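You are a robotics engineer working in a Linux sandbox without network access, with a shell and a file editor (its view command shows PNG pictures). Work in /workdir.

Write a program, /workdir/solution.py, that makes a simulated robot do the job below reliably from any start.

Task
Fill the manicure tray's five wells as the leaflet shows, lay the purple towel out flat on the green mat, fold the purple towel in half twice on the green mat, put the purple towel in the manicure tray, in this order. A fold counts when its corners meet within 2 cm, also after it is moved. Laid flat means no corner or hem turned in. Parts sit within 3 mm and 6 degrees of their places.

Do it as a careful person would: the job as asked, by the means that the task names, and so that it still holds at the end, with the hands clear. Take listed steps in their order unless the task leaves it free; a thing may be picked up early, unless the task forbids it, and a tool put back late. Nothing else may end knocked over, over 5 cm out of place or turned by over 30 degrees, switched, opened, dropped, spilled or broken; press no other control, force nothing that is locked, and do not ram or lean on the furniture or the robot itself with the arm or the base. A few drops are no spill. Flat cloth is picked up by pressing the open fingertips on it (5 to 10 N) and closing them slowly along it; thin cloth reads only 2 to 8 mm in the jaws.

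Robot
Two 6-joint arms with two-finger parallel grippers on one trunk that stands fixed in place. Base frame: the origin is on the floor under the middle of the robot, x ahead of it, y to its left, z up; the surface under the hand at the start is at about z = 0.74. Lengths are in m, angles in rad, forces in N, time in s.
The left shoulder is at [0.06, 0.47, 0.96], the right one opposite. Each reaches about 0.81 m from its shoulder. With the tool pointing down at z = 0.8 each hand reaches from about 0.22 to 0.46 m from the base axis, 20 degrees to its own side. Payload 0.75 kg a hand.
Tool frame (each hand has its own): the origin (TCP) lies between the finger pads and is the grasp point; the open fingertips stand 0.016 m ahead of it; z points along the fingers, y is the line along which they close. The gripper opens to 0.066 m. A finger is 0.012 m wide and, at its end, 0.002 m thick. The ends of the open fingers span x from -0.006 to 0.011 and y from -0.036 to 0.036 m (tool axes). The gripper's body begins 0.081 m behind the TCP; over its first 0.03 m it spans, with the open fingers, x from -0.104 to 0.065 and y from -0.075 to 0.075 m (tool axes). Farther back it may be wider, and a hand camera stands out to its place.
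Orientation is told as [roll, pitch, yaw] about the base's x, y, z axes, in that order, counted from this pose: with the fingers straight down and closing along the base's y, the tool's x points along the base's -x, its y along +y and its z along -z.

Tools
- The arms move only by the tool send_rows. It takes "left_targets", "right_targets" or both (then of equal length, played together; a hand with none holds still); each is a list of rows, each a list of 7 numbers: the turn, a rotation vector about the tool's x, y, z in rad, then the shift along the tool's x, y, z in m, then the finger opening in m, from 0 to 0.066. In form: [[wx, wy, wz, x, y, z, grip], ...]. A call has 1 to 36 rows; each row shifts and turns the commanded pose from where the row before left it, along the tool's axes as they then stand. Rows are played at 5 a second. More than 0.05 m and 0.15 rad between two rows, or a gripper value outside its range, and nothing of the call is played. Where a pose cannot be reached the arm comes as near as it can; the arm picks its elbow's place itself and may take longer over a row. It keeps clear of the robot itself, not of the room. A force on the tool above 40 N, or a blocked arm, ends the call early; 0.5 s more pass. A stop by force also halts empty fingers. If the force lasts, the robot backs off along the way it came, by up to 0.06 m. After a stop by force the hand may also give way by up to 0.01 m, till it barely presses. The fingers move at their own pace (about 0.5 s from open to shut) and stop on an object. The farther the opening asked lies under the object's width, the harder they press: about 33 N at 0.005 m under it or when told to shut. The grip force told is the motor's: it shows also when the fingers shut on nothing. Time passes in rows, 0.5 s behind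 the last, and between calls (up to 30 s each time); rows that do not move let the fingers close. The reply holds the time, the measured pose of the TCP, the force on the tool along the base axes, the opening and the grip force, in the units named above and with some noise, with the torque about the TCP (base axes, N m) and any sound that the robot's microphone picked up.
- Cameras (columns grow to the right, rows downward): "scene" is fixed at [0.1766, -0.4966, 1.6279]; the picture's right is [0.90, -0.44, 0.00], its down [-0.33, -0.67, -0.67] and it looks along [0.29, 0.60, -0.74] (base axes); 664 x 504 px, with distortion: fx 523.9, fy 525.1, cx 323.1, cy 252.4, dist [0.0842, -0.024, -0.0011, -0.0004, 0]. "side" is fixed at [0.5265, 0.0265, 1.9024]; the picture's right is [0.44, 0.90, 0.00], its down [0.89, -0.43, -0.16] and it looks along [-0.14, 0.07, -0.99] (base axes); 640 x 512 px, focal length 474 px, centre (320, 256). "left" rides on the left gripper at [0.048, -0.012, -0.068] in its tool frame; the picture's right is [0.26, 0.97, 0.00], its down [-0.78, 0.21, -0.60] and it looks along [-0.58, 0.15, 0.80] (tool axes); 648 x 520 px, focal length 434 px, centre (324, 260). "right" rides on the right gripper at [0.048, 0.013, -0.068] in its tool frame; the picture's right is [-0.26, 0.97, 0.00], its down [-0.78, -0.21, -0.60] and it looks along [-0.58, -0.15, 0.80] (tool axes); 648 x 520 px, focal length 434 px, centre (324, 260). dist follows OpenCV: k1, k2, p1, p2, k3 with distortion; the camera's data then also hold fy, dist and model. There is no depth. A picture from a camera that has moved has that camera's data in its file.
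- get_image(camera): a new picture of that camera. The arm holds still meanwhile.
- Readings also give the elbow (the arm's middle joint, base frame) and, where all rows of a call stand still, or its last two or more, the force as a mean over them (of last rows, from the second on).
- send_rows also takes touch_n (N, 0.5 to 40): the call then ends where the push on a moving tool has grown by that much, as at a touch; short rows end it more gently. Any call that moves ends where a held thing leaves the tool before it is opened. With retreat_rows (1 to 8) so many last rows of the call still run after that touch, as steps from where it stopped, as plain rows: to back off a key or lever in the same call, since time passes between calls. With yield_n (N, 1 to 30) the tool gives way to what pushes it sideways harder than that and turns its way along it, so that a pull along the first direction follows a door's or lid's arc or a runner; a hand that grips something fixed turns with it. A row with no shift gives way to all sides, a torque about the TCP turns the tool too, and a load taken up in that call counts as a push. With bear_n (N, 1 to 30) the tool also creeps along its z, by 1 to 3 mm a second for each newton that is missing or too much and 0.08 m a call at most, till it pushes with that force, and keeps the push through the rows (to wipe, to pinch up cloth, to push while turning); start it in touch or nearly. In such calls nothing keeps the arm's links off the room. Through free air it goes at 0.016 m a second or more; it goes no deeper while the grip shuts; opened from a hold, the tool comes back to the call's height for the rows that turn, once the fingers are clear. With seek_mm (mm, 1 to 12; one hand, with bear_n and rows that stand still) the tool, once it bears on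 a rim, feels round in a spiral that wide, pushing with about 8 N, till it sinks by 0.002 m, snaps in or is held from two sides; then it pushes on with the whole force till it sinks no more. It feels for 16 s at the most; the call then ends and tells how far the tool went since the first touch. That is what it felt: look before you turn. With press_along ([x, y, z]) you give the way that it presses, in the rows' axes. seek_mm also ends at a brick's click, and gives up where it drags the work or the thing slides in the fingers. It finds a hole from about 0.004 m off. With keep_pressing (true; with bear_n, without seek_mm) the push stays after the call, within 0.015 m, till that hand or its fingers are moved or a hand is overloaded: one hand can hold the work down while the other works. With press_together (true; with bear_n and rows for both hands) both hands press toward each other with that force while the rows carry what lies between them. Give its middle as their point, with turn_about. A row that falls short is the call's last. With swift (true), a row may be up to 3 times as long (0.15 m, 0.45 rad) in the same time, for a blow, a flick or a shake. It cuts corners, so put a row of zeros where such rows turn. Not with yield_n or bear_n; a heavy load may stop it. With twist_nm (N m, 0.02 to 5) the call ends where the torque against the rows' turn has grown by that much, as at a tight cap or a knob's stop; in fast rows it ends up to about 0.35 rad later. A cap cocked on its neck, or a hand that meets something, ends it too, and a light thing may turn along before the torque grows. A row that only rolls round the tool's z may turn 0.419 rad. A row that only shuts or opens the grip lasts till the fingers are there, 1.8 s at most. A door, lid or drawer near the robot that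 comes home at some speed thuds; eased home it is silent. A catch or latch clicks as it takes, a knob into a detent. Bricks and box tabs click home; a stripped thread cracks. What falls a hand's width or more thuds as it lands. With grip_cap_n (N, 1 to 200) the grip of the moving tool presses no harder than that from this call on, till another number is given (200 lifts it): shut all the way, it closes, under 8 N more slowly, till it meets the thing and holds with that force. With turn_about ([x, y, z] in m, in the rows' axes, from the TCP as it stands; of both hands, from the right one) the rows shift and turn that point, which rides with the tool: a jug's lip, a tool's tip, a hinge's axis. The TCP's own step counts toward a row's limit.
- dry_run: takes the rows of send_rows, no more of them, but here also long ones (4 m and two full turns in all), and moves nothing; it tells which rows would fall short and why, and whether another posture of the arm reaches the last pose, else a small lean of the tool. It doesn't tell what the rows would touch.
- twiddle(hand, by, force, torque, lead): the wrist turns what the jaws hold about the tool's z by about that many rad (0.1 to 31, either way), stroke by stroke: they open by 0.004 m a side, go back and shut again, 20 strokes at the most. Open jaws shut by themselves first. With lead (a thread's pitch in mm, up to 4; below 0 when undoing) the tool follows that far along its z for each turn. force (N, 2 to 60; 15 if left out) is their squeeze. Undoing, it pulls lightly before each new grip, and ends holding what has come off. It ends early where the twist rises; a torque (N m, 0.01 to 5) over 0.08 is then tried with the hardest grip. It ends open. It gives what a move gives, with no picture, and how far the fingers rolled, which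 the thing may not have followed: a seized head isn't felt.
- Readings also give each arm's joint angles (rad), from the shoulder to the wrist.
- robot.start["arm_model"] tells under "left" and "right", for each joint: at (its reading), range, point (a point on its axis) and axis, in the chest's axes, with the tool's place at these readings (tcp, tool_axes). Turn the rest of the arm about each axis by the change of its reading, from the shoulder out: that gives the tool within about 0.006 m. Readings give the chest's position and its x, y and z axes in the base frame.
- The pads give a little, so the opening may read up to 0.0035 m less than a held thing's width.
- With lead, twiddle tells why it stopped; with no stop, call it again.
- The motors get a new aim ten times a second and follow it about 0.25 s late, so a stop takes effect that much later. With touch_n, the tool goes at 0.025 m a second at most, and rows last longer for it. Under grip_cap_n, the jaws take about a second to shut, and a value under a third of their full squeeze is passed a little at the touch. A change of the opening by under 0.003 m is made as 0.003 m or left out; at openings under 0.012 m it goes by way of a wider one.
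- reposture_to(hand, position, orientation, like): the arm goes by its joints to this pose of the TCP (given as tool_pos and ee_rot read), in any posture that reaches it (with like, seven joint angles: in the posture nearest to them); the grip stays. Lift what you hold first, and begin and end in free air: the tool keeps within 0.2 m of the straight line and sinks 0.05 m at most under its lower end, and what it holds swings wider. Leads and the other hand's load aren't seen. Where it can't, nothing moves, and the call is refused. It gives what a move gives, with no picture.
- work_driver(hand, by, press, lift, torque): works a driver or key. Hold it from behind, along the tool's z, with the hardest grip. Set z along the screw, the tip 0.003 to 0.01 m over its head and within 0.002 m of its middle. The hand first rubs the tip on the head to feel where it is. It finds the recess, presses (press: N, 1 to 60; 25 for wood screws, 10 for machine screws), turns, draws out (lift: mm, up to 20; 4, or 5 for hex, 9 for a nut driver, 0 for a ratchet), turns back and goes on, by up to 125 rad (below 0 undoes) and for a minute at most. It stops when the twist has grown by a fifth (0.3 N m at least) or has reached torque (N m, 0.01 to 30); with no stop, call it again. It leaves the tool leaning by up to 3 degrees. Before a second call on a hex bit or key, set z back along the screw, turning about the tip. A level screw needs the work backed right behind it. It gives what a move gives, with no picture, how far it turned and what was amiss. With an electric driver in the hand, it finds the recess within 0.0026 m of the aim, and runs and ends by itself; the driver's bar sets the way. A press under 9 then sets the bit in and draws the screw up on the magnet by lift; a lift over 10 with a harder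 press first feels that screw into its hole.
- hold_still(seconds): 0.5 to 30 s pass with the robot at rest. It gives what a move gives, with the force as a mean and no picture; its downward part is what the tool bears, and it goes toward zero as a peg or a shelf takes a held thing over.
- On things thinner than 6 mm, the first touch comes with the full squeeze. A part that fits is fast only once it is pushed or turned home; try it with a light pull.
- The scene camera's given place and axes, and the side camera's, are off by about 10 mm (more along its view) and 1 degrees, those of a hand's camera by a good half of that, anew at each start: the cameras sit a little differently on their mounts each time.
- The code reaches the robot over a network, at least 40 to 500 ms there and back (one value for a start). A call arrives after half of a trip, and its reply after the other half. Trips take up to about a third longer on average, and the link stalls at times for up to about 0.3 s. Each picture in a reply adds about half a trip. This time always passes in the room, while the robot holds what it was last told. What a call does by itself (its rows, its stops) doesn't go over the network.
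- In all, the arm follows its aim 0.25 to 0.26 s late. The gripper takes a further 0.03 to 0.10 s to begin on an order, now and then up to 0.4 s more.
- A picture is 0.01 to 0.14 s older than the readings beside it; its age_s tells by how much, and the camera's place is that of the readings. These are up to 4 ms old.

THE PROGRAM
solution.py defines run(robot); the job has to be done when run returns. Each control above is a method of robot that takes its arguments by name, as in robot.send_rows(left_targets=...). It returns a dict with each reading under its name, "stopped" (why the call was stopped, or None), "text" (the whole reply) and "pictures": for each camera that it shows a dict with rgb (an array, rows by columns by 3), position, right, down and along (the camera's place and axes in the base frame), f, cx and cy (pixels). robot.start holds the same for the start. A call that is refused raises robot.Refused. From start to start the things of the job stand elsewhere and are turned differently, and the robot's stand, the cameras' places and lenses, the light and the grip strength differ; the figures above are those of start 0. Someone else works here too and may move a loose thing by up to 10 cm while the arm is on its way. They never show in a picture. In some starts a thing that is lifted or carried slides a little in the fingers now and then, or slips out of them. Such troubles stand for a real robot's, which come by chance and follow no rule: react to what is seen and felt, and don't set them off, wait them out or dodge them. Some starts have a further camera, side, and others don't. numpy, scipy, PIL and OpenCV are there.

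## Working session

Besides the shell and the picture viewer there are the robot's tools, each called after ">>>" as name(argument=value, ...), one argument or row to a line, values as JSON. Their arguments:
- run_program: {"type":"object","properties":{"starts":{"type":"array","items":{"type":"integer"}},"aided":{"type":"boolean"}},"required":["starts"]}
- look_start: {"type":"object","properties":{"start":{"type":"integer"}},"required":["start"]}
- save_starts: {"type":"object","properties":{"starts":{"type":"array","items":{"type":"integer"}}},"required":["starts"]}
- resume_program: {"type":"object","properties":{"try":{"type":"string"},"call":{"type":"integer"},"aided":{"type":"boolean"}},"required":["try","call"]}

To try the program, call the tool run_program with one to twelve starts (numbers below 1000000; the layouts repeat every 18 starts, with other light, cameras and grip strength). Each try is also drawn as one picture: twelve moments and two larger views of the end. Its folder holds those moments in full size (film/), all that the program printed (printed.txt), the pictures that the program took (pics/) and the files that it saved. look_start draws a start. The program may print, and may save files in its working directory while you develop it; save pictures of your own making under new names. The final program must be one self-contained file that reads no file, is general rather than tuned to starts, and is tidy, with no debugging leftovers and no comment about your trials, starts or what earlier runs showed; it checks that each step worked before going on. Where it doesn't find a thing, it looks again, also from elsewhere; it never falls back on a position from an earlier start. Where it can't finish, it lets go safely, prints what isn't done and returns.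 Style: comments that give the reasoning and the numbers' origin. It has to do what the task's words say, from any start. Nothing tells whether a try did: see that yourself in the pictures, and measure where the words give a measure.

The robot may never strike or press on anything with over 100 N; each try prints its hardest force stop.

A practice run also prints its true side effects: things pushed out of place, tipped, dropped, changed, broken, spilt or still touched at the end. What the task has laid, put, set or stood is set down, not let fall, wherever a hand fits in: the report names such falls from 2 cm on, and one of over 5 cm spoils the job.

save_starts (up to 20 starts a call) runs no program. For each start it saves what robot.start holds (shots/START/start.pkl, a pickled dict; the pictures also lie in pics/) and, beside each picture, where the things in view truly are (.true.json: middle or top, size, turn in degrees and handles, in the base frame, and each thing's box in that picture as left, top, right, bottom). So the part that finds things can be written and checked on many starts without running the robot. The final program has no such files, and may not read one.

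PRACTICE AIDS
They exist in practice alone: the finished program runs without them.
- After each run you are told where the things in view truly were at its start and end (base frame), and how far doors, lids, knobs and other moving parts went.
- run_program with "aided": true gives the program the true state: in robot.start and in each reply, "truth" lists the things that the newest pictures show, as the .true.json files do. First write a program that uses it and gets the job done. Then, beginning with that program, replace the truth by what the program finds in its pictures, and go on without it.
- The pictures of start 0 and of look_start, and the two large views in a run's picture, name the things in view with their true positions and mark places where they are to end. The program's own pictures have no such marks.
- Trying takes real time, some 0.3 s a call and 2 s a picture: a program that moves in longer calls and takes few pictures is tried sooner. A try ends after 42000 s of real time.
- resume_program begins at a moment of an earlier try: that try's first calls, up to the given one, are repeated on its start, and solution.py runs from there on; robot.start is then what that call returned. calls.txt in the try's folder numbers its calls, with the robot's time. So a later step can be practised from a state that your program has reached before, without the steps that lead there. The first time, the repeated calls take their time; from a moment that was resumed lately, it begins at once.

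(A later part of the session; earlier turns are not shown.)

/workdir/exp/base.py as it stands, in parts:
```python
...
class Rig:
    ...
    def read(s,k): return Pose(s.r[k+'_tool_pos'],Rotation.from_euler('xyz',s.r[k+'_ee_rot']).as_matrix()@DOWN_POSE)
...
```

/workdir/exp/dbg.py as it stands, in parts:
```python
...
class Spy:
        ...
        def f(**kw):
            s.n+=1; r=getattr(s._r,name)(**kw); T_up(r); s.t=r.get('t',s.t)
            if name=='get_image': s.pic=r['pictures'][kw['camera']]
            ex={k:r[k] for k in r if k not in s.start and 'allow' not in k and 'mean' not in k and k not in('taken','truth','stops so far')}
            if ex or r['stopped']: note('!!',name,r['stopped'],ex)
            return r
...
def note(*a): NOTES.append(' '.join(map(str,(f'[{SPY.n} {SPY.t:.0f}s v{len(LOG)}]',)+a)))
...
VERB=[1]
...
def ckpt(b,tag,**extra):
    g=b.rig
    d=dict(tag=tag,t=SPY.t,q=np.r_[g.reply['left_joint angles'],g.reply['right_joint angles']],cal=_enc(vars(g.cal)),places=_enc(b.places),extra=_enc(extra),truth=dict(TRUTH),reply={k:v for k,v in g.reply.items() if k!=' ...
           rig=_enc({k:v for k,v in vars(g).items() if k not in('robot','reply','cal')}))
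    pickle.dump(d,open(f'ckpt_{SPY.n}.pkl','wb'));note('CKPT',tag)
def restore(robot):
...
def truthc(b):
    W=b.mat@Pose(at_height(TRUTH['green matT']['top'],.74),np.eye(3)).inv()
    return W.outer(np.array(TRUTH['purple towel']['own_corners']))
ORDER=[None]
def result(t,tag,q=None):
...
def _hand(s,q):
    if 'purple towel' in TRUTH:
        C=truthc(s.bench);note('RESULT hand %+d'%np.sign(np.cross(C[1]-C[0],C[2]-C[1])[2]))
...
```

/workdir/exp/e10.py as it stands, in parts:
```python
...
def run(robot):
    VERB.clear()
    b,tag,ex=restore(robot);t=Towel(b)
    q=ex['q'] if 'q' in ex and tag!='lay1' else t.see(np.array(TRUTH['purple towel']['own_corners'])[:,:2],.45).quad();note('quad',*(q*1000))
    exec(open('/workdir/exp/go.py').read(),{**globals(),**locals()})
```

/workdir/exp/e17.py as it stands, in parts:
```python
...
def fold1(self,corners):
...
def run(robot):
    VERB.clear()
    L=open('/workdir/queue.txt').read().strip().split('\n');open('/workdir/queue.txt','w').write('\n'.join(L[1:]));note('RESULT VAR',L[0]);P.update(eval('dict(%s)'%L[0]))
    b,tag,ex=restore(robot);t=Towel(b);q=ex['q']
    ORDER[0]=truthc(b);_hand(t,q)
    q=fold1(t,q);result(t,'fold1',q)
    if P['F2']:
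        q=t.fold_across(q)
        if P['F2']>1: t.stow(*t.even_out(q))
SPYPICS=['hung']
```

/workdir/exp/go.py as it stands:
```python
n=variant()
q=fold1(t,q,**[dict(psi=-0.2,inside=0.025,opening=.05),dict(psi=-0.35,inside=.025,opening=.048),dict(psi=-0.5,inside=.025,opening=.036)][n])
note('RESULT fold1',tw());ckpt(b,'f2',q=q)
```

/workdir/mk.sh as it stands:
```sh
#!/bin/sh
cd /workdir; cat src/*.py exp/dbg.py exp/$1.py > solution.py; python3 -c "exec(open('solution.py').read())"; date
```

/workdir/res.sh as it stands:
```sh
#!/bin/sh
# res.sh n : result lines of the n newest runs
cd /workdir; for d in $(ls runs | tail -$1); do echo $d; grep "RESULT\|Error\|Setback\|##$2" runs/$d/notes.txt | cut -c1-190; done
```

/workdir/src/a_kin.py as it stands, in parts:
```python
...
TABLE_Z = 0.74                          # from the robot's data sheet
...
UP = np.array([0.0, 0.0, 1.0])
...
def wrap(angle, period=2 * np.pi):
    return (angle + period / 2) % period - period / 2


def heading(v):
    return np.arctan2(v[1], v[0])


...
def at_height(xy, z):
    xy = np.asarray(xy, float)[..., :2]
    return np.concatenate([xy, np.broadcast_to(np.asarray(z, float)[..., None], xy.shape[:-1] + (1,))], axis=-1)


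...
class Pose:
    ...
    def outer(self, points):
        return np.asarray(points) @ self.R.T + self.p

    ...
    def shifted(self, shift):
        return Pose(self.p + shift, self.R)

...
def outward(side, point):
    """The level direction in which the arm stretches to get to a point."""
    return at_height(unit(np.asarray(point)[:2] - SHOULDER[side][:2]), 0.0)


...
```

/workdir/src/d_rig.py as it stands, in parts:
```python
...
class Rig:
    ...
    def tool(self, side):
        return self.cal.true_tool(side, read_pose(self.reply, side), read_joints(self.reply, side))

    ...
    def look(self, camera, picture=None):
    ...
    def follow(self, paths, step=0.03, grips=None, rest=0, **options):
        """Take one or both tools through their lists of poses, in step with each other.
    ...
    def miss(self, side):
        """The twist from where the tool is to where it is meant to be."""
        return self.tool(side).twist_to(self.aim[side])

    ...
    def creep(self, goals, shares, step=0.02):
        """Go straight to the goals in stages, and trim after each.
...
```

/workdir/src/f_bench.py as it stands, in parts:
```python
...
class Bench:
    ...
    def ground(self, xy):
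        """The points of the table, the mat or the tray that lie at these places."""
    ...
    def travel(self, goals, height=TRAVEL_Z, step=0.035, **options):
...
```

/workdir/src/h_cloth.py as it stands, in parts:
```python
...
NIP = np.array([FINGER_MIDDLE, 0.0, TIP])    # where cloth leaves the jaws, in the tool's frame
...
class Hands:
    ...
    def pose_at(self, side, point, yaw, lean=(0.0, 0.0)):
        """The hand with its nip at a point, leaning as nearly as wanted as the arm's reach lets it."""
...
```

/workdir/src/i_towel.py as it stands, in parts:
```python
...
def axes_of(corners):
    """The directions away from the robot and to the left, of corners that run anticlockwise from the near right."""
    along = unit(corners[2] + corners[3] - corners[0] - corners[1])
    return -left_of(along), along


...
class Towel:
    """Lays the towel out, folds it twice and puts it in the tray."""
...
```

```bash
cd /workdir && cat > sum.sh <<'EOF'
#!/bin/sh
cd /workdir; for r in runs/$1_*; do echo "== $r"; grep -h 'RESULT\|##' $r/notes.txt | sed 's/|.*//; s/\[[0-9]* [0-9]*s v[0-9]*\]//; s/RESULT//; s/## towel://; s/Not done.*/NOT DONE/; s/Done:.*/DONE/' | tr -s ' ' | tr '\n' ';' | sed 's/ hand /\n /g' | cut -c1-420; echo; done
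EOF
chmod +x sum.sh; ./sum.sh 075; FROM=075 python3 - < exp/f2.py | cut -c1-170
```

```text
== runs/075_start37

 -1; fold1 A 4,9 B 8,10 ; fold2 A 4,8 B 6,9 B-A 3,3 SPREAD 14 ; measured 13.9; it does not lie neatly folded;
 +1; fold1 A 1,8 B 6,10 ; fold2 A 2,8 B 5,7 B-A 4,15 SPREAD 24 ; measured 25.0; its corners do not meet;
 +1; fold1 A 0,8 B 7,8 ; fold2 A 0,9 B 6,7 B-A 4,16 SPREAD 25 ; measured 27.3; its corners do not meet;
 -1; fold1 A 5,8 B 27,13 ; it does not lie neatly folded; ## NOT DONE;

== runs/075_start43
 the move was stopped: stopped in row 4 (left hand): the held thing left the tool; the commanded pose is now the measured one;
 +1; fold1 A -1,6 B 8,8 ; fold2 A 0,6 B 7,5 B-A 7,17 SPREAD 25 ; measured 30.5; its corners do not meet;
 +1; fold1 A 8,9 B 9,10 ; fold2 A 7,8 B 2,13 B-A 3,6 SPREAD 18 ; measured 18.8; even A 10,14 B -3,9 B-A 4,0 SPREAD 17 ; measured 16.4; stow A 12,12 B -7,8 B-A 1,1 SPREAD 17 ; measured 13.8; ## DONE;

== runs/075_start44

 +1; fold1 A 4,2 B 8,5 ; fold2 A 4,2 B 4,19 B-A 5,2 SPREAD 19 ; measured 19.4; it does not lie neatly folded;
 +1; fold1 A 14,-3 B 7,1 ; fold2 A 14,-5 B -2,21 B-A 0,8 SPREAD 22 ; measured 22.4; even A -7,-22 B -10,9 B-A -14,-14 SPREAD 32 ; measured 14.4; stow A 24,9 B -14,13 B-A -8,-11 SPREAD 28 ; measured 19.0; its corners have come apart in the tray;
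 -1; fold1 A 14,5 B -3,7 ; fold2 A 14,4 B -1,14 B-A -4,-1 SPREAD 15 ; measured 15.0; stow A 22,11 B -6,7 B-A -12,-8 SPREAD 28 ; measured 15.8; ## DONE;

== runs/075_start45

 -1; fold1 A 6,6 B 9,7 ; fold2 A 7,5 B 4,14 B-A -6,-2 SPREAD 16 ; measured 15.8; it does not lie neatly folded;
 +1; fold1 A 2,11 B 11,10 ; fold2 A 1,10 B 8,6 B-A 6,0 SPREAD 14 ; measured 22.0; it does not lie neatly folded; the towel is not in the fingers;
 +1; fold1 A 2,5 B 7,6 ; fold2 A 2,4 B 4,11 B-A 17,-7 SPREAD 21 ; measured 20.0; it does not lie neatly folded; ## NOT DONE;

== runs/075_start46

 +1; fold1 A -2,6 B 7,8 ; fold2 A -2,5 B -21,27 B-A 16,5 SPREAD 34 ; its corners cannot be made out;
 -1; fold1 A -8,12 B 20,13 ; fold2 A -7,13 B 19,2 B-A 14,3 SPREAD 27 ; measured 28.1; its corners do not meet;
 -1; fold1 A 22,10 B 33,9 ; fold2 A 23,9 B 30,13 B-A 2,-3 SPREAD 33 ; its corners cannot be made out;
 -1; fold1 A -5,1 B -29,5 ; fold2 A -6,2 B -28,13 B-A 15,6 SPREAD 32 ; measured 41.6; its corners do not meet; ## NOT DONE;

== runs/075_start47

 -1; fold1 A 8,5 B 22,9 ; fold2 A 11,6 B 18,20 B-A 7,0 SPREAD 26 ; measured 27.7; its corners do not meet;
 +1; fold1 A -1,4 B 9,4 ; fold2 A -1,4 B 15,-4 B-A 9,10 SPREAD 19 ; measured 23.5; it does not lie neatly folded;
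 -1; fold1 A -10,10 B 10,12 ; fold2 A -9,12 B 7,10 B-A 3,-9 SPREAD 20 ; measured 29.2; its corners do not meet;
 +1; fold1 A -1,4 B 8,4 ; fold2 A -1,4 B 7,6 B-A 9,29 SPREAD 36 ; measured 45.8; its corners do not meet; ## NOT DONE;

== runs/075_start48

 -1; fold1 A 8,8 B 20,6 ; fold2 A 8,7 B 18,13 B-A 6,-2 SPREAD 22 ; its corners cannot be made out;
 +1; fold1 A 1,6 B 5,7 ; fold2 A 1,6 B -4,17 B-A 18,-7 SPREAD 27 ; measured 24.7; its corners do not meet;
 +1; fold1 A 4,5 B 6,5 ; fold2 A 4,4 B -9,18 B-A 18,3 SPREAD 24 ; measured 38.5; its corners do not meet;
 +1; fold1 A 2,4 B 6,6 ; fold2 A 2,4 B 3,9 B-A 5,13 SPREAD 21 ; measured 22.5; it does not lie neatly folded; ## NOT DONE;

== runs/075_start49

 -1; fold1 A 1,9 B 15,7 ; fold2 A 3,9 B 11,11 B-A 13,0 SPREAD 22 ; measured 23.7; its bottom layer was left behind;
 -1; fold1 A 17,8 B 13,8 ; fold2 A 18,6 B 14,10 B-A 12,-1 SPREAD 29 ; measured 28.6; its corners do not meet; the towel is not in the fingers;
 +1; fold1 A 8,-1 B 10,3 ; fold2 A 7,-1 B 1,14 B-A 13,-1 SPREAD 18 ; measured 17.9; its bottom layer was left behind; ## NOT DONE;

075_37 640 -1 f1 4,9 8,10 w 8.1 6.7 6.5 6.5 down z 6 x 404 hiB [-12 -23  13] nip-B2 [ 33 -15 -11] B [-6 -9] B2-A [6 8] z [29 29]
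075_37 834 +1 f1 1,8 6,10 w 9.2 6.5 6.2 6.2 down z 6 x 396 hiB [ 21  51 -13] nip-B2 [ 44  28 -19] B [5 7] B2-A [ 1 12] z [21 33]
075_37 992 +1 f1 0,8 7,8 w 8.9 6.2 6.2 6.2 down z 6 x 399 hiB [25 39 -5] nip-B2 [ 52  17 -14] B [6 7] B2-A [ 0 12] z [26 33]
075_37 1203 -1 f1 5,8 27,13 w 8.4 6.2 5.9 6.2 down z 6 x 393 hiB [ 31  25 -20] nip-B2 [ 44  12 -25] B [24 11] B2-A [ 5 13] z [25 33]
075_43 533 +1 f1 -1,6 8,8 w 8.6 6.2 6.2 6.0 down z 5 x 379 hiB [ 23  55 -13] nip-B2 [ 46  29 -18] B [7 5] B2-A [ 4 14] z [19 30]
075_43 718 +1 f1 8,9 9,10 w 8.0 6.4 6.2 6.2 down z 5 x 381 hiB [22 44 -5] nip-B2 [ 53  22 -13] B [ 2 13] B2-A [ 2 -1] z [24 27]
075_44 385 +1 f1 4,2 8,5 w 10.5 9.2 7.3 7.0 down z 3 x 410 hiB [ 19  63 -15] nip-B2 [ 37  34 -23] B [ 3 19] B2-A [ 3 -7] z [22 33]
075_44 596 +1 f1 14,-3 7,1 w 10.8 10.3 10.3 10.3 down z 3 x 409 hiB [ 9 21 -8] nip-B2 [ 53   4 -20] B [-3 21] B2-A [ 1 -3] z [21 29]
075_44 876 -1 f1 14,5 -3,7 w 7.0 6.2 5.9 5.9 down z 3 x 421 hiB [  5  37 -14] nip-B2 [ 51  12 -28] B [-2 14] B2-A [-3 -8] z [10 27]
075_45 384 -1 f1 6,6 9,7 w 7.6 7.0 6.0 6.0 down z 3 x 410 hiB [ 14   6 -29] nip-B2 [ 48  -7 -25] B [ 4 14] B2-A [ -8 -10] z [23 30]
075_45 627 +1 f1 2,11 11,10 w 8.0 6.8 6.6 6.6 down z 3 x 413 hiB [ 30  53 -15] nip-B2 [ 55  28 -16] B [8 6] B2-A [ 2 -3] z [23 31]
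075_45 919 +1 f1 2,5 7,6 w 6.8 6.0 5.6 5.6 down z 3 x 410 hiB [ 26  30 -17] nip-B2 [ 53   8 -20] B [ 3 11] B2-A [ 16 -12] z [19 29]
075_46 393 +1 f1 -2,6 7,8 w 8.0 6.0 5.7 5.7 down z 4 x 415 hiB [ 22  57 -12] nip-B2 [ 56  25 -20] B [-21  27] B2-A [26 -8] z [29 43]
075_46 603 -1 f1 -8,12 20,13 w 6.0 6.0 5.7 5.7 down z 4 x 411 hiB [28 38 -6] nip-B2 [ 56  22 -15] B [19  3] B2-A [4 2] z [21 29]
075_46 787 -1 f1 22,10 33,9 w 7.0 6.3 5.7 5.7 down z 6 x 412 hiB [ 35  24 -12] nip-B2 [ 55  14 -18] B [30 13] B2-A [-14 -10] z [24 32]
075_46 945 -1 f1 -5,1 -29,5 w 6.7 6.0 5.7 5.7 down z 4 x 417 hiB [-12  41 -20] nip-B2 [ 24   5 -35] B [-29  11] B2-A [29  1] z [25 29]
075_47 449 -1 f1 8,5 22,9 w 6.4 6.4 6.4 6.4 down z 3 x 454 hiB [ 37  18 -16] nip-B2 [ 50   1 -20] B [17 20] B2-A [ -2 -10] z [16 26]
075_47 634 +1 f1 -1,4 9,4 w 8.8 6.4 6.4 6.4 down z 3 x 451 hiB [ 29  36 -15] nip-B2 [ 50  10 -10] B [15 -4] B2-A [ 2 12] z [21 24]
075_47 843 -1 f1 -10,10 10,12 w 7.6 6.0 6.0 6.0 down z 3 x 454 hiB [ 25  23 -24] nip-B2 [ 48   0 -15] B [ 6 10] B2-A [  1 -14] z [17 30]
075_47 1078 +1 f1 -1,4 8,4 w 10.0 8.4 8.0 8.0 down z 3 x 446 hiB [30 33 -6] nip-B2 [ 44   3 -14] B [7 6] B2-A [ 6 26] z [22 29]
075_48 367 -1 f1 8,8 20,6 w 8.7 7.0 6.7 7.0 down z 4 x 412 hiB [ 28  27 -18] nip-B2 [ 58   9 -25] B [18 13] B2-A [-3 -8] z [26 32]
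075_48 573 +1 f1 1,6 5,7 w 8.4 6.2 5.9 5.9 down z 4 x 415 hiB [28 38 -6] nip-B2 [ 58   7 -20] B [-4 17] B2-A [ 20 -15] z [20 23]
075_48 732 +1 f1 4,5 6,5 w 8.1 6.2 5.9 6.2 down z 4 x 415 hiB [ 24  28 -14] nip-B2 [ 56  -1 -19] B [-9 18] B2-A [22 -6] z [23 24]
075_48 918 +1 f1 2,4 6,6 w 8.1 6.2 5.9 5.9 down z 4 x 405 hiB [19 50 -9] nip-B2 [ 53  24 -18] B [3 9] B2-A [3 9] z [26 28]
075_49 707 -1 f1 1,9 15,7 w 6.6 5.9 5.9 5.9 down z 6 x 387 hiB [ 30  42 -17] nip-B2 [ 59  10 -19] B [10 12] B2-A [ 8 -4] z [24 30]
075_49 938 -1 f1 17,8 13,8 w 7.0 6.6 6.3 6.3 down z 6 x 381 hiB [11 39 -3] nip-B2 [ 45  25 -20] B [13 11] B2-A [ 6 -6] z [17 25]
075_49 1166 +1 f1 8,-1 10,3 w 8.0 6.3 5.9 5.9 down z 6 x 382 hiB [ 27  54 -12] nip-B2 [ 54  23 -15] B [ 1 14] B2-A [12 -8] z [18 23]
```

```bash
cd /workdir && for r in runs/075_*; do echo $r; grep -h 'RESULT fold2\|oblong\|RESULT even\|RESULT stow\|CKPT even\|CKPT stow\|   w \|neatly\|behind' $r/notes.txt | sed 's/ [0-9]*s v/ v/; s/RESULT //; s/A .*B-A/B-A/; s/## towel://' | awk '/   w /{printf " %s",$NF;next} {printf "\n%s",$0}' | tr -s ' ' | cut -c1-150 | grep -v 'oblong.* 3[0-9][0-9]\.' ; done | head -120
```

```text
runs/075_start37

[676 v210] oblong [144.7 193.5 145.8 205.6] gap [-3.9 5.2]
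[676 v210] fold2 B-A 3,3 SPREAD 14 | 3,10,7 -1,2,13 1,5,29 7,14,29 | 145,3 145,197 0,206 turn 1
[676 v210] CKPT even_out
[682 v213] CKPT stow 11.1 10.8 10.5 10.5
[715 v220] oblong [ 54.2 169.7 205.4 116.4] gap [-3. 87.9]
[715 v220] it does not lie neatly folded
[871 v250] oblong [144.4 204.5 152.3 209.4] gap [-5.7 2.6]
[871 v250] fold2 B-A 4,15 SPREAD 24 | 3,9,6 1,1,10 3,17,21 8,24,33 | 144,-3 148,202 -4,209 turn 2
[871 v250] CKPT even_out
[1029 v283] oblong [144.6 204.4 150.1 206.2] gap [-4.6 1.3]
[1029 v283] fold2 B-A 4,16 SPREAD 25 | 1,7,6 1,-2,9 1,15,26 8,22,33 | 145,-3 147,201 -3,206 turn 2
[1029 v283] CKPT even_out
[1240 v328] oblong [140.1 208.8 145.7 208.3] gap [-6.4 19.1]
[1240 v328] it does not lie neatly folded
[1240 v328] ## Not done: laying out, folding and putting away the towel (the towel could not be folded neatly and put in the tray).
runs/075_start43

[566 v160] oblong [144.4 206.1 153.7 204.1] gap [-7.4 2.2]
[566 v160] fold2 B-A 7,17 SPREAD 25 | -1,8,6 -1,2,20 3,19,19 10,24,30 | 144,2 149,208 -5,204 turn -1
[566 v160] CKPT even_out
[754 v201] oblong [144.8 193.7 150.1 206.1] gap [-7.9 3.1]
[754 v201] fold2 B-A 3,6 SPREAD 18 | 8,8,6 1,0,21 7,3,24 9,16,27 | 145,0 147,194 -2,206 turn -0
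[754 v201] CKPT even_out 11.8 11.8 11.8 11.6
[784 v207] oblong [153.7 194.1 148.1 184.7] gap [-10.9 9. ]
[784 v207] even B-A 4,0 SPREAD 17 | 13,11,6 2,-3,6 13,-1,14 10,8,26 | 154,1 151,195 3,185 turn 6
[790 v210] CKPT stow 12.2 12.0 12.0 12.0
[822 v218] oblong [155.7 189.9 143.2 207.9] gap [-9.3 3.7]
[822 v218] stow B-A 1,1 SPREAD 17 | 14,15,9 1,3,10 12,6,18 4,14,28 | 155,17 149,207 6,208 turn -21
runs/075_start44

[421 v132] oblong [150.3 191. 145.8 202.4] gap [-5.3 3.2]
[421 v132] fold2 B-A 5,2 SPREAD 19 | 4,7,6 0,5,11 5,-1,22 9,18,33 | 150,2 148,193 2,202 turn 2
[421 v132] CKPT even_out 12.7 12.7 12.7 12.4
[454 v140] oblong [156.2 200.9 146.7 182.1] gap [-13.3 2.5]
[454 v140] it does not lie neatly folded
[632 v176] oblong [150.5 191.5 146.2 203.4] gap [-5.9 4.3]
[632 v176] fold2 B-A 0,8 SPREAD 22 | 15,1,6 2,5,6 9,0,21 7,21,29 | 150,3 148,194 2,203 turn 2
[632 v176] CKPT even_out 11.9 11.9 11.9 11.3
[665 v184] oblong [142.1 191.7 145.6 179.3] gap [-10.3 7.5]
[665 v184] even B-A -14,-14 SPREAD 32 | 10,12,6 18,34,12 5,5,10 -5,13,35 | 142,0 144,192 -1,179 turn 3
[671 v187] CKPT stow 12.4 12.2 12.2 11.9
[704 v195] oblong [147.6 176.1 154.4 177.7] gap [-10. 7.1]
[704 v195] stow B-A -8,-11 SPREAD 28 | 29,22,9 5,13,9 17,0,9 2,13,23 | 146,21 150,197 -4,178 turn -10
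[919 v244] oblong [144. 190.7 149.7 202.7] gap [-5.1 4.1]
[919 v244] fold2 B-A -4,-1 SPREAD 15 | 14,13,6 0,8,6 4,2,10 2,16,27 | 144,8 147,199 -3,203 turn 2
[919 v244] CKPT even_out
[925 v247] CKPT stow 11.1 11.1 10.8 10.8
[958 v255] oblong [147. 182.5 146. 202.6] gap [-8.5 6.5]
[958 v255] stow B-A -12,-8 SPREAD 28 | 28,26,9 6,15,9 8,9,11 2,16,33 | 146,19 146,201 0,203 turn -1
runs/075_start45

[420 v133] oblong [149.2 196.4 150.9 202.1] gap [-4.6 2.2]
[420 v133] fold2 B-A -6,-2 SPREAD 16 | 10,13,6 3,9,10 -1,2,23 3,16,30 | 149,5 150,201 -1,202 turn 2
[420 v133] CKPT even_out
[426 v136] CKPT stow 11.2 11.0 10.0 9.6
[456 v143] oblong [194.5 148.2 154.3 145.1] gap [-4.6 5.5]
[456 v143] it does not lie neatly folded
[663 v186] oblong [143.9 194. 154.4 198.1] gap [-6.3 0.3]
[663 v186] fold2 B-A 6,0 SPREAD 14 | 0,11,6 -1,1,10 2,2,23 10,8,31 | 144,-3 149,191 -5,198 turn 3
[663 v186] CKPT even_out 12.0 12.0 12.0 11.8
[696 v194] oblong [152.4 202.3 148.4 173.2] gap [-12.2 3.9]
[696 v194] it does not lie neatly folded
[955 v244] oblong [155.2 193. 150.7 201.2] gap [-10.8 3.7]
[955 v244] fold2 B-A 17,-7 SPREAD 21 | 2,16,6 -1,12,16 16,1,19 19,12,29 | 155,5 153,198 2,201 turn 4
[955 v244] CKPT even_out 11.8 11.8 11.8 11.6
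[985 v250] oblong [164.5 189.5 141.6 159.5] gap [-8.1 12.4]
[985 v250] it does not lie neatly folded
[985 v250] ## Not done: laying out, folding and putting away the towel (the towel could not be folded neatly and put in the tray).
runs/075_start46

[426 v135] oblong [141.2 197.3 145.9 198.6] gap [-4.7 4.2]
[426 v135] fold2 B-A 16,5 SPREAD 34 | -1,7,6 1,2,17 26,-5,29 5,23,43 | 141,-2 144,195 -2,199 turn 0
[426 v135] CKPT even_out
[636 v182] oblong [153. 199.1 147.2 204.8] gap [-9.4 4.3]
[636 v182] fold2 B-A 14,3 SPREAD 27 | -3,14,6 4,1,9 5,10,21 24,12,29 | 153,4 150,203 3,205 turn 3
[636 v182] CKPT even_out
[823 v223] oblong [154. 194.4 158.3 196.3] gap [-3.1 8.5]
[823 v223] fold2 B-A 2,-3 SPREAD 33 | 24,15,6 1,6,6 -1,1,24 29,14,32 | 154,4 156,199 -2,196 turn -0
[823 v223] CKPT even_out
[978 v256] oblong [152.3 198.8 150.9 197.6] gap [-7.5 6.4]
[978 v256] fold2 B-A 15,6 SPREAD 32 | -1,0,6 5,-2,12 31,-1,25 3,11,29 | 152,-7 151,192 1,198 turn 3
[978 v256] CKPT even_out
[984 v259] ## Not done: laying out, folding and putting away the towel (the towel could not be folded neatly and put in the tray).
runs/075_start47

[484 v152] oblong [148.8 195.8 148.4 202.2] gap [-6.5 3.9]
[484 v152] fold2 B-A 7,0 SPREAD 26 | 9,15,6 -2,10,13 2,3,16 20,22,26 | 149,3 149,199 0,202 turn 1
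[484 v152] CKPT even_out
[669 v193] oblong [139.6 187. 148.3 186.7] gap [-9.5 9.7]
[669 v193] fold2 B-A 9,10 SPREAD 19 | -3,-1,6 -2,-5,11 -1,9,21 14,4,24 | 140,-5 144,182 -4,187 turn 1
[669 v193] CKPT even_out 10.8 10.8 10.8 10.4
[699 v199] oblong [144. 185. 148. 170.9] gap [-13.7 10.8]
[699 v199] it does not lie neatly folded
[878 v237] oblong [141.4 198.8 151.6 204. ] gap [-3.3 3.7]
[878 v237] fold2 B-A 3,-9 SPREAD 20 | -7,22,6 3,10,13 -2,3,17 5,12,30 | 141,3 146,201 -5,204 turn 4
[878 v237] CKPT even_out
[1113 v290] oblong [132.4 193.1 144.6 188.2] gap [-3.1 4.9]
[1113 v290] fold2 B-A 9,29 SPREAD 36 | -4,3,6 -2,-1,11 3,27,22 10,33,29 | 132,-1 138,192 -6,188 turn -1
[1113 v290] CKPT even_out
[1119 v293] ## Not done: laying out, folding and putting away the towel (the towel could not be folded neatly and put in the tray).
runs/075_start48

[400 v128] oblong [146.8 192. 148.1 205.7] gap [-6. 2.7]
[400 v128] fold2 B-A 6,-2 SPREAD 22 | 8,15,6 0,8,15 1,3,26 19,15,32 | 147,5 147,197 -1,206 turn 1
[400 v128] CKPT even_out
[606 v173] oblong [148. 191.8 147.9 208.1] gap [-10.4 3.6]
[606 v173] fold2 B-A 18,-7 SPREAD 27 | -2,17,6 -3,11,14 18,-1,20 14,16,23 | 147,13 148,205 0,208 turn 1
[606 v173] CKPT even_out
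[765 v208] oblong [143.4 192.4 145. 203.9] gap [-11.8 5.4]
[765 v208] fold2 B-A 18,3 SPREAD 24 | 0,8,6 -4,4,11 20,0,23 12,18,24 | 143,3 144,195 -1,204 turn 1
[765 v208] CKPT even_out
[955 v249] oblong [144.1 204.2 146. 203.8] gap [-5.5 3.4]
[955 v249] fold2 B-A 5,13 SPREAD 21 | -1,2,6 -3,-2,15 2,9,26 5,18,28 | 144,-4 145,200 -1,204 turn 2
[955 v249] CKPT even_out 10.4 10.4 10.4 10.1
[989 v257] oblong [140.7 184.6 148.6 186.5] gap [-8.8 13.3]
[989 v257] it does not lie neatly folded
[989 v257] ## Not done: laying out, folding and putting away the towel (the towel could not be folded neatly and put in the tray).
runs/075_start49
```

```bash
cd /workdir && cat show.py | head -30; C=1 python3 show.py 4 0.5 075_37 209:220 250
```

```text
"""show.py run cols scale idx... : logged views with overlays"""
import sys,os
from dev import *
G={};exec(lib(),G);globals().update({k:v for k,v in G.items() if k[:2]!='__'})
def draw(v):
    e=v.e;im=v.bgr.copy()
    fr={k:Pose(at_height(e['x'][e['slot'][k]],.74),turn_z(e['x'][e['slot'][k]][2])) for k in LANDMARKS}
    if os.environ.get('T'):
        mark_landmark(v,'tray',fr['tray'],.12)
        if 'tray' in v.marks: dots(im,v.project(v.pose.outer(v.marks['tray'])),(0,0,255),1)
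        P=np.vstack([fr['tray'].outer(rect(np.zeros(3),LANDMARKS['tray'],0,.022,60))]+[fr['tray'].outer(at_height(p.well.p[:2]+(circle(4)*1.414 if p.square else circle(24))*(p.radius+.002),.022)) for p in PARTS])
        dots(im,v.project(P),(255,255,0),1)
    if 'fit' in e:
        p=PARTS[e['fit'][0]];P=Pose(*e['fit'][1:3]);dots(im,v.project(P.outer(rim(v,p,P)[0])),(0,255,255),1)
    for pts,col in e.get('pts',[]): dots(im,v.project(np.array(pts)),col,3 if len(pts)<10 else 1)
    if os.environ.get('C') and 'purple towel' in e['truth']:
        for k,q in enumerate(v.project(np.array(e['truth']['purple towel']['own_corners']))):
            dots(im,q,(0,255,0),2);cv2.putText(im,str(k),tuple(np.clip(q+4,-99,999).astype(int).tolist()),0,.6,(0,255,0),2)
    return im
if __name__=='__main__':
    if os.path.exists('v/m.png'): os.remove('v/m.png')
    ims=[];lab=[]
    for a in sys.argv[3:]:
        if '_' in a: V=views_of(a.replace('_','_start'),G);r=a;continue
        for i in (range(*map(int,a.split(':'))) if ':' in a else [int(a)]):
            ims.append(draw(V[i]));lab.append(f'{r} {i} {V.log[i]["cam"]}')
    mont(ims,int(sys.argv[1]),'v/m.png',float(sys.argv[2]),lab)
```

View /workdir/v/m.png

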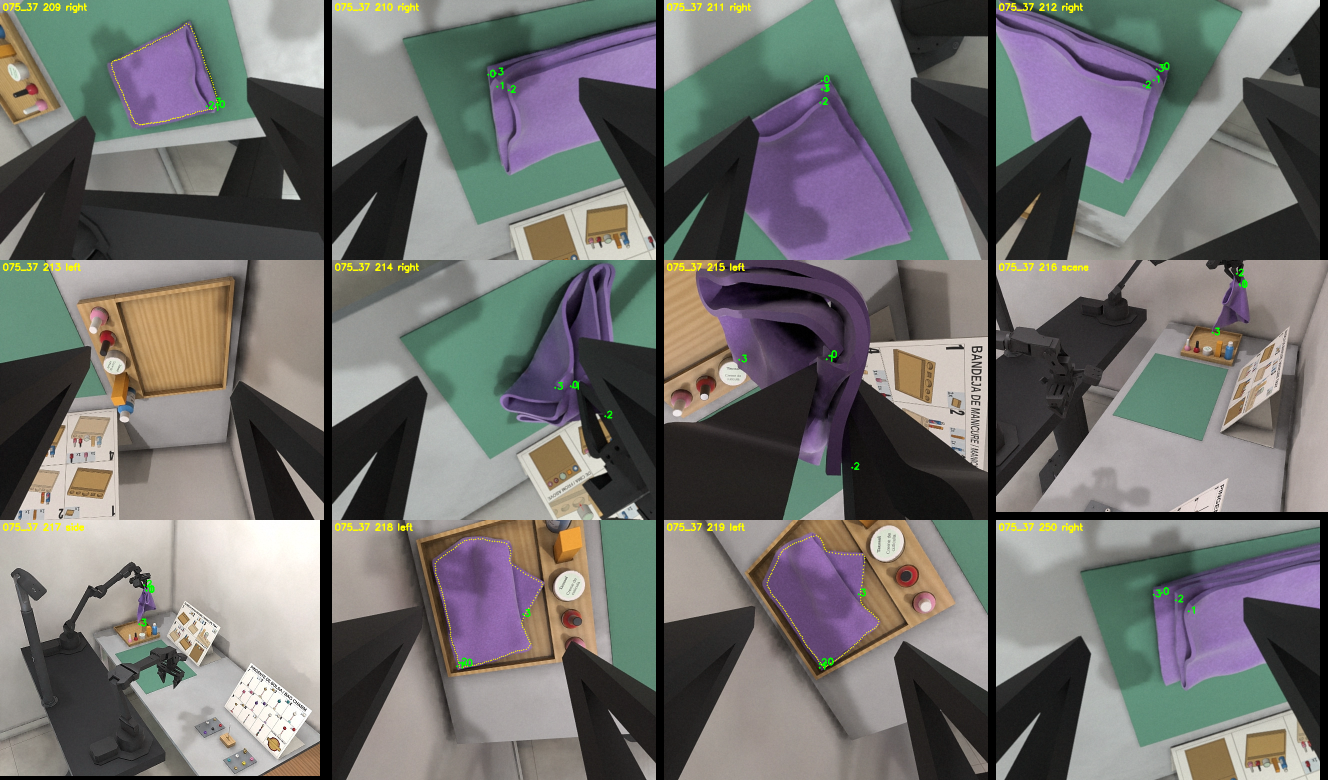

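```bash
cd /workdir && python3 - <<'EOF'
s=open('exp/e17.py').read()
s=s[:s.index('@spied')]+'''
def say(t,tag,sides=()):
    rig=t.rig;rig.look('right');C=(truthc(t.bench)[TRUTH['order']]-[0,0,.74])*1000;f=lambda v:','.join('%d'%round(x) for x in v)
    note('RESULT',tag,'A',f((C[0]-C[1])[:2]),'B',f((C[3]-C[2])[:2]),*(['B-A',f((C[2]+C[3]-C[0]-C[1])[:2]/2),'SP %.0f'%pdist(C[:,:2]).max()] if pdist(C).max()<200 else []),'|',*map(f,C),'top',round(TRUTH['purple towel']['top_z']*1000-740))
def stroke(t,moves,z=.005,op=0.,lean=0.):
    h=t.hands;rig=t.rig;b=t.bench;f=lambda v:','.join('%.0f'%(x*1000) for x in v)
    T={k:h.pose_at(k,b.ground(p)+UP*z,heading(outward(k,p))+wrap(heading(d)-heading(outward(k,p)),np.pi),lean*outward(k,p)[:2]) for k,(p,d) in moves.items()}
    b.travel({k:x.shifted(UP*.07) for k,x in T.items()},TABLE_Z+.1,grips={k:op for k in T})
    rig.creep({k:x.shifted(UP*.02) for k,x in T.items()},[.5,1.])
    rig.follow({k:[x] for k,x in T.items()},.008)
    P0={k:rig.tool(k).outer(NIP) for k in T}
    def tell(tag): note('    ',tag,*['%s d %s z %.0f F%s'%(k[0],f((rig.tool(k).outer(NIP)-P0[k])[:2]),rig.tool(k).outer(NIP)[2]*1000-743,rig.reply[k+'_contact_force']) for k in T])
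    tell('down')
    rig.follow({k:[T[k].shifted(at_height(moves[k][1],0.))] for k in T},.004);tell('moved')
    for k in T: rig.trim[k][5]=max(rig.trim[k][5],0)+.008
    rig.follow({k:[rig.aim[k].shifted(UP*.05+at_height(-rig.miss(k)[3:5],0.))] for k in T},.015);tell('up')
@spied
def run(robot):
    VERB.clear()
    b,tag,ex=restore(robot);t=Towel(b);q=ex['q']
    exec(open('/workdir/exp/go.py').read(),{**globals(),**locals()})
SPYPICS=[]
'''
open('exp/e18.py','w').write(s)
open('exp/go.py','w').write('''
ORDER[0]=truthc(b);_hand(t,q)
q=fold1(t,q);result(t,'fold1',q);ckpt(b,'fold_across',q=q);say(t,'start')
aw,al=axes_of(q)
for d,x,z in (((.008,0),.07,.006),((0,-.008),.04,.006),((.008,0),.07,.002),((-.008,0),.04,.006)):
    D=d[0]*aw+d[1]*al
    stroke(t,dict(right=(q[0]+x*aw+.05*al,D),left=(q[3]+x*aw-.05*al,D)),z,.03);say(t,str((d,x,z)))
''')
EOF
./mk.sh e18
```

```text
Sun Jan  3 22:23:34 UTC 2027
```

>>> resume_program(
  try="065_start7",
  call=396,
  aided=true,
)

```text
start 7: the program ran to its end; ended at 759 s after 52 calls; force stops 0; side effects: none; picture: runs/076_start7/film.png
truly, at the start (base frame, m): manicure tray middle [0.541, 0.471, 0.751], turned -14.0 degrees; red polish bottle middle [0.299, 0.57, 0.775], turned -10.0 degrees; remover bottle middle [0.32, 0.38, 0.789], turned 49.0 degrees; cuticle cream jar middle [0.29, 0.475, 0.76], turned -85.0 degrees; pink polish bottle middle [0.323, -0.321, 0.775], turned 51.0 degrees; nail buffer block middle [0.353, -0.196, 0.785], turned 99.0 degrees; purple towel middle [0.542, -0.259, 0.763], its own corners [[0.503, -0.16, 0.746], [0.503, -0.293, 0.742], [0.581, -0.371, 0.743], [0.605, -0.119, 0.746]], 27% lying open; green mat top [0.461, 0.07, 0.743], turned 90.0 degrees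; manicure tray top [0.51, 0.479, 0.746], turned 76.0 degrees; manicure tray leaflet middle [0.775, 0.07, 0.873], turned -93.0 degrees
truly, at the end (base frame, m): manicure tray middle [0.539, 0.47, 0.751], turned -14.0 degrees; red polish bottle middle [0.625, 0.391, 0.783], turned -104.0 degrees; remover bottle middle [0.664, 0.542, 0.797], turned -106.0 degrees; cuticle cream jar middle [0.639, 0.442, 0.768], turned 159.0 degrees; pink polish bottle middle [0.613, 0.345, 0.783], turned -105.0 degrees; nail buffer block middle [0.652, 0.493, 0.793], turned 166.0 degrees; purple towel middle [0.401, 0.078, 0.75], its own corners [[0.344, -0.123, 0.746], [0.333, 0.274, 0.746], [0.321, 0.275, 0.747], [0.335, -0.122, 0.748]], 51% lying open; green mat top [0.461, 0.07, 0.743], turned 90.0 degrees; manicure tray top [0.508, 0.478, 0.746], turned 76.0 degrees; manicure tray leaflet middle [0.775, 0.07, 0.873], turned -93.0 degrees
[52 759s v11] end real 1379 cpu 3 MB 238
```

```bash
cd /workdir; ./res.sh 1 '\|      \|!!'
```

```text
076_start7
[2 0s v2] RESULT hand +1
[23 722s v6] RESULT fold1 A 9,-1 B 11,-2 | 8,3,6 -1,4,9 -5,401,7 6,398,6 | 139,10 142,396 -4,400 turn 1
[24 722s v7] RESULT start A 9,-1 B 11,-2 | 344,-115,6 335,-114,9 326,282,7 337,280,6 top 34
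[28 730s v7]      down r d 0,0 z 5 F[1.8, 1.2, 3.8] l d 0,0 z 6 F[-2.4, 0.1, 5.8]
[29 732s v7]      moved r d 4,0 z 2 F[-9.2, -9.8, 3.0] l d 3,-1 z 6 F[-8.3, 5.2, 8.1]
[30 733s v7]      up r d -2,-6 z 50 F[0.6, 1.8, -6.2] l d -4,4 z 53 F[-0.3, 1.0, -5.8]
[31 733s v8] RESULT ((0.008, 0), 0.07, 0.006) A 9,-1 B 12,-2 | 344,-116,6 335,-115,8 326,282,7 338,280,6 top 34
[35 740s v8]      down r d 0,0 z 5 F[1.2, 0.9, 3.4] l d 0,0 z 7 F[-0.1, 0.6, 6.8]
[36 741s v8]      moved r d -4,-5 z 0 F[8.8, 10.6, 1.5] l d 0,-5 z 6 F[-5.4, 6.6, 8.3]
[37 742s v8]      up r d -9,-12 z 51 F[1.9, 0.8, -6.7] l d -6,-2 z 54 F[0.1, 0.2, -5.9]
[38 742s v9] RESULT ((0, -0.008), 0.04, 0.006) A 9,-2 B 13,-2 | 339,-122,6 330,-120,8 321,277,7 334,275,6 top 33
[42 749s v9]      down r d 0,0 z 1 F[-7.5, -9.4, 5.8] l d 0,0 z 5 F[-1.7, 1.6, 11.7]
[43 750s v9]      moved r d 7,2 z 1 F[-10.1, -10.4, 5.8] l d 4,-2 z 5 F[-8.8, 5.2, 10.8]
[44 752s v9]      up r d 3,-6 z 46 F[1.8, 0.9, -4.9] l d -1,4 z 50 F[0.7, -0.4, -5.8]
[45 752s v10] RESULT ((0.008, 0), 0.07, 0.002) A 10,-1 B 12,-1 | 345,-122,6 335,-121,8 324,275,7 336,274,6 top 33
[49 756s v10]      down r d 0,0 z 4 F[-4.4, -5.0, 3.9] l d 0,0 z 7 F[-0.1, -0.7, 6.6]
[50 757s v10]      moved r d -1,-0 z -0 F[8.6, 9.8, 1.5] l d -2,0 z 5 F[8.9, -4.8, 7.1]
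[51 759s v10]      up r d -6,-6 z 51 F[0.8, 1.2, -5.8] l d -9,5 z 56 F[-0.3, -0.5, -6.4]
[52 759s v11] RESULT ((-0.008, 0), 0.04, 0.006) A 9,-1 B 12,-1 | 341,-123,6 332,-122,8 317,275,7 329,274,6 top 33
```

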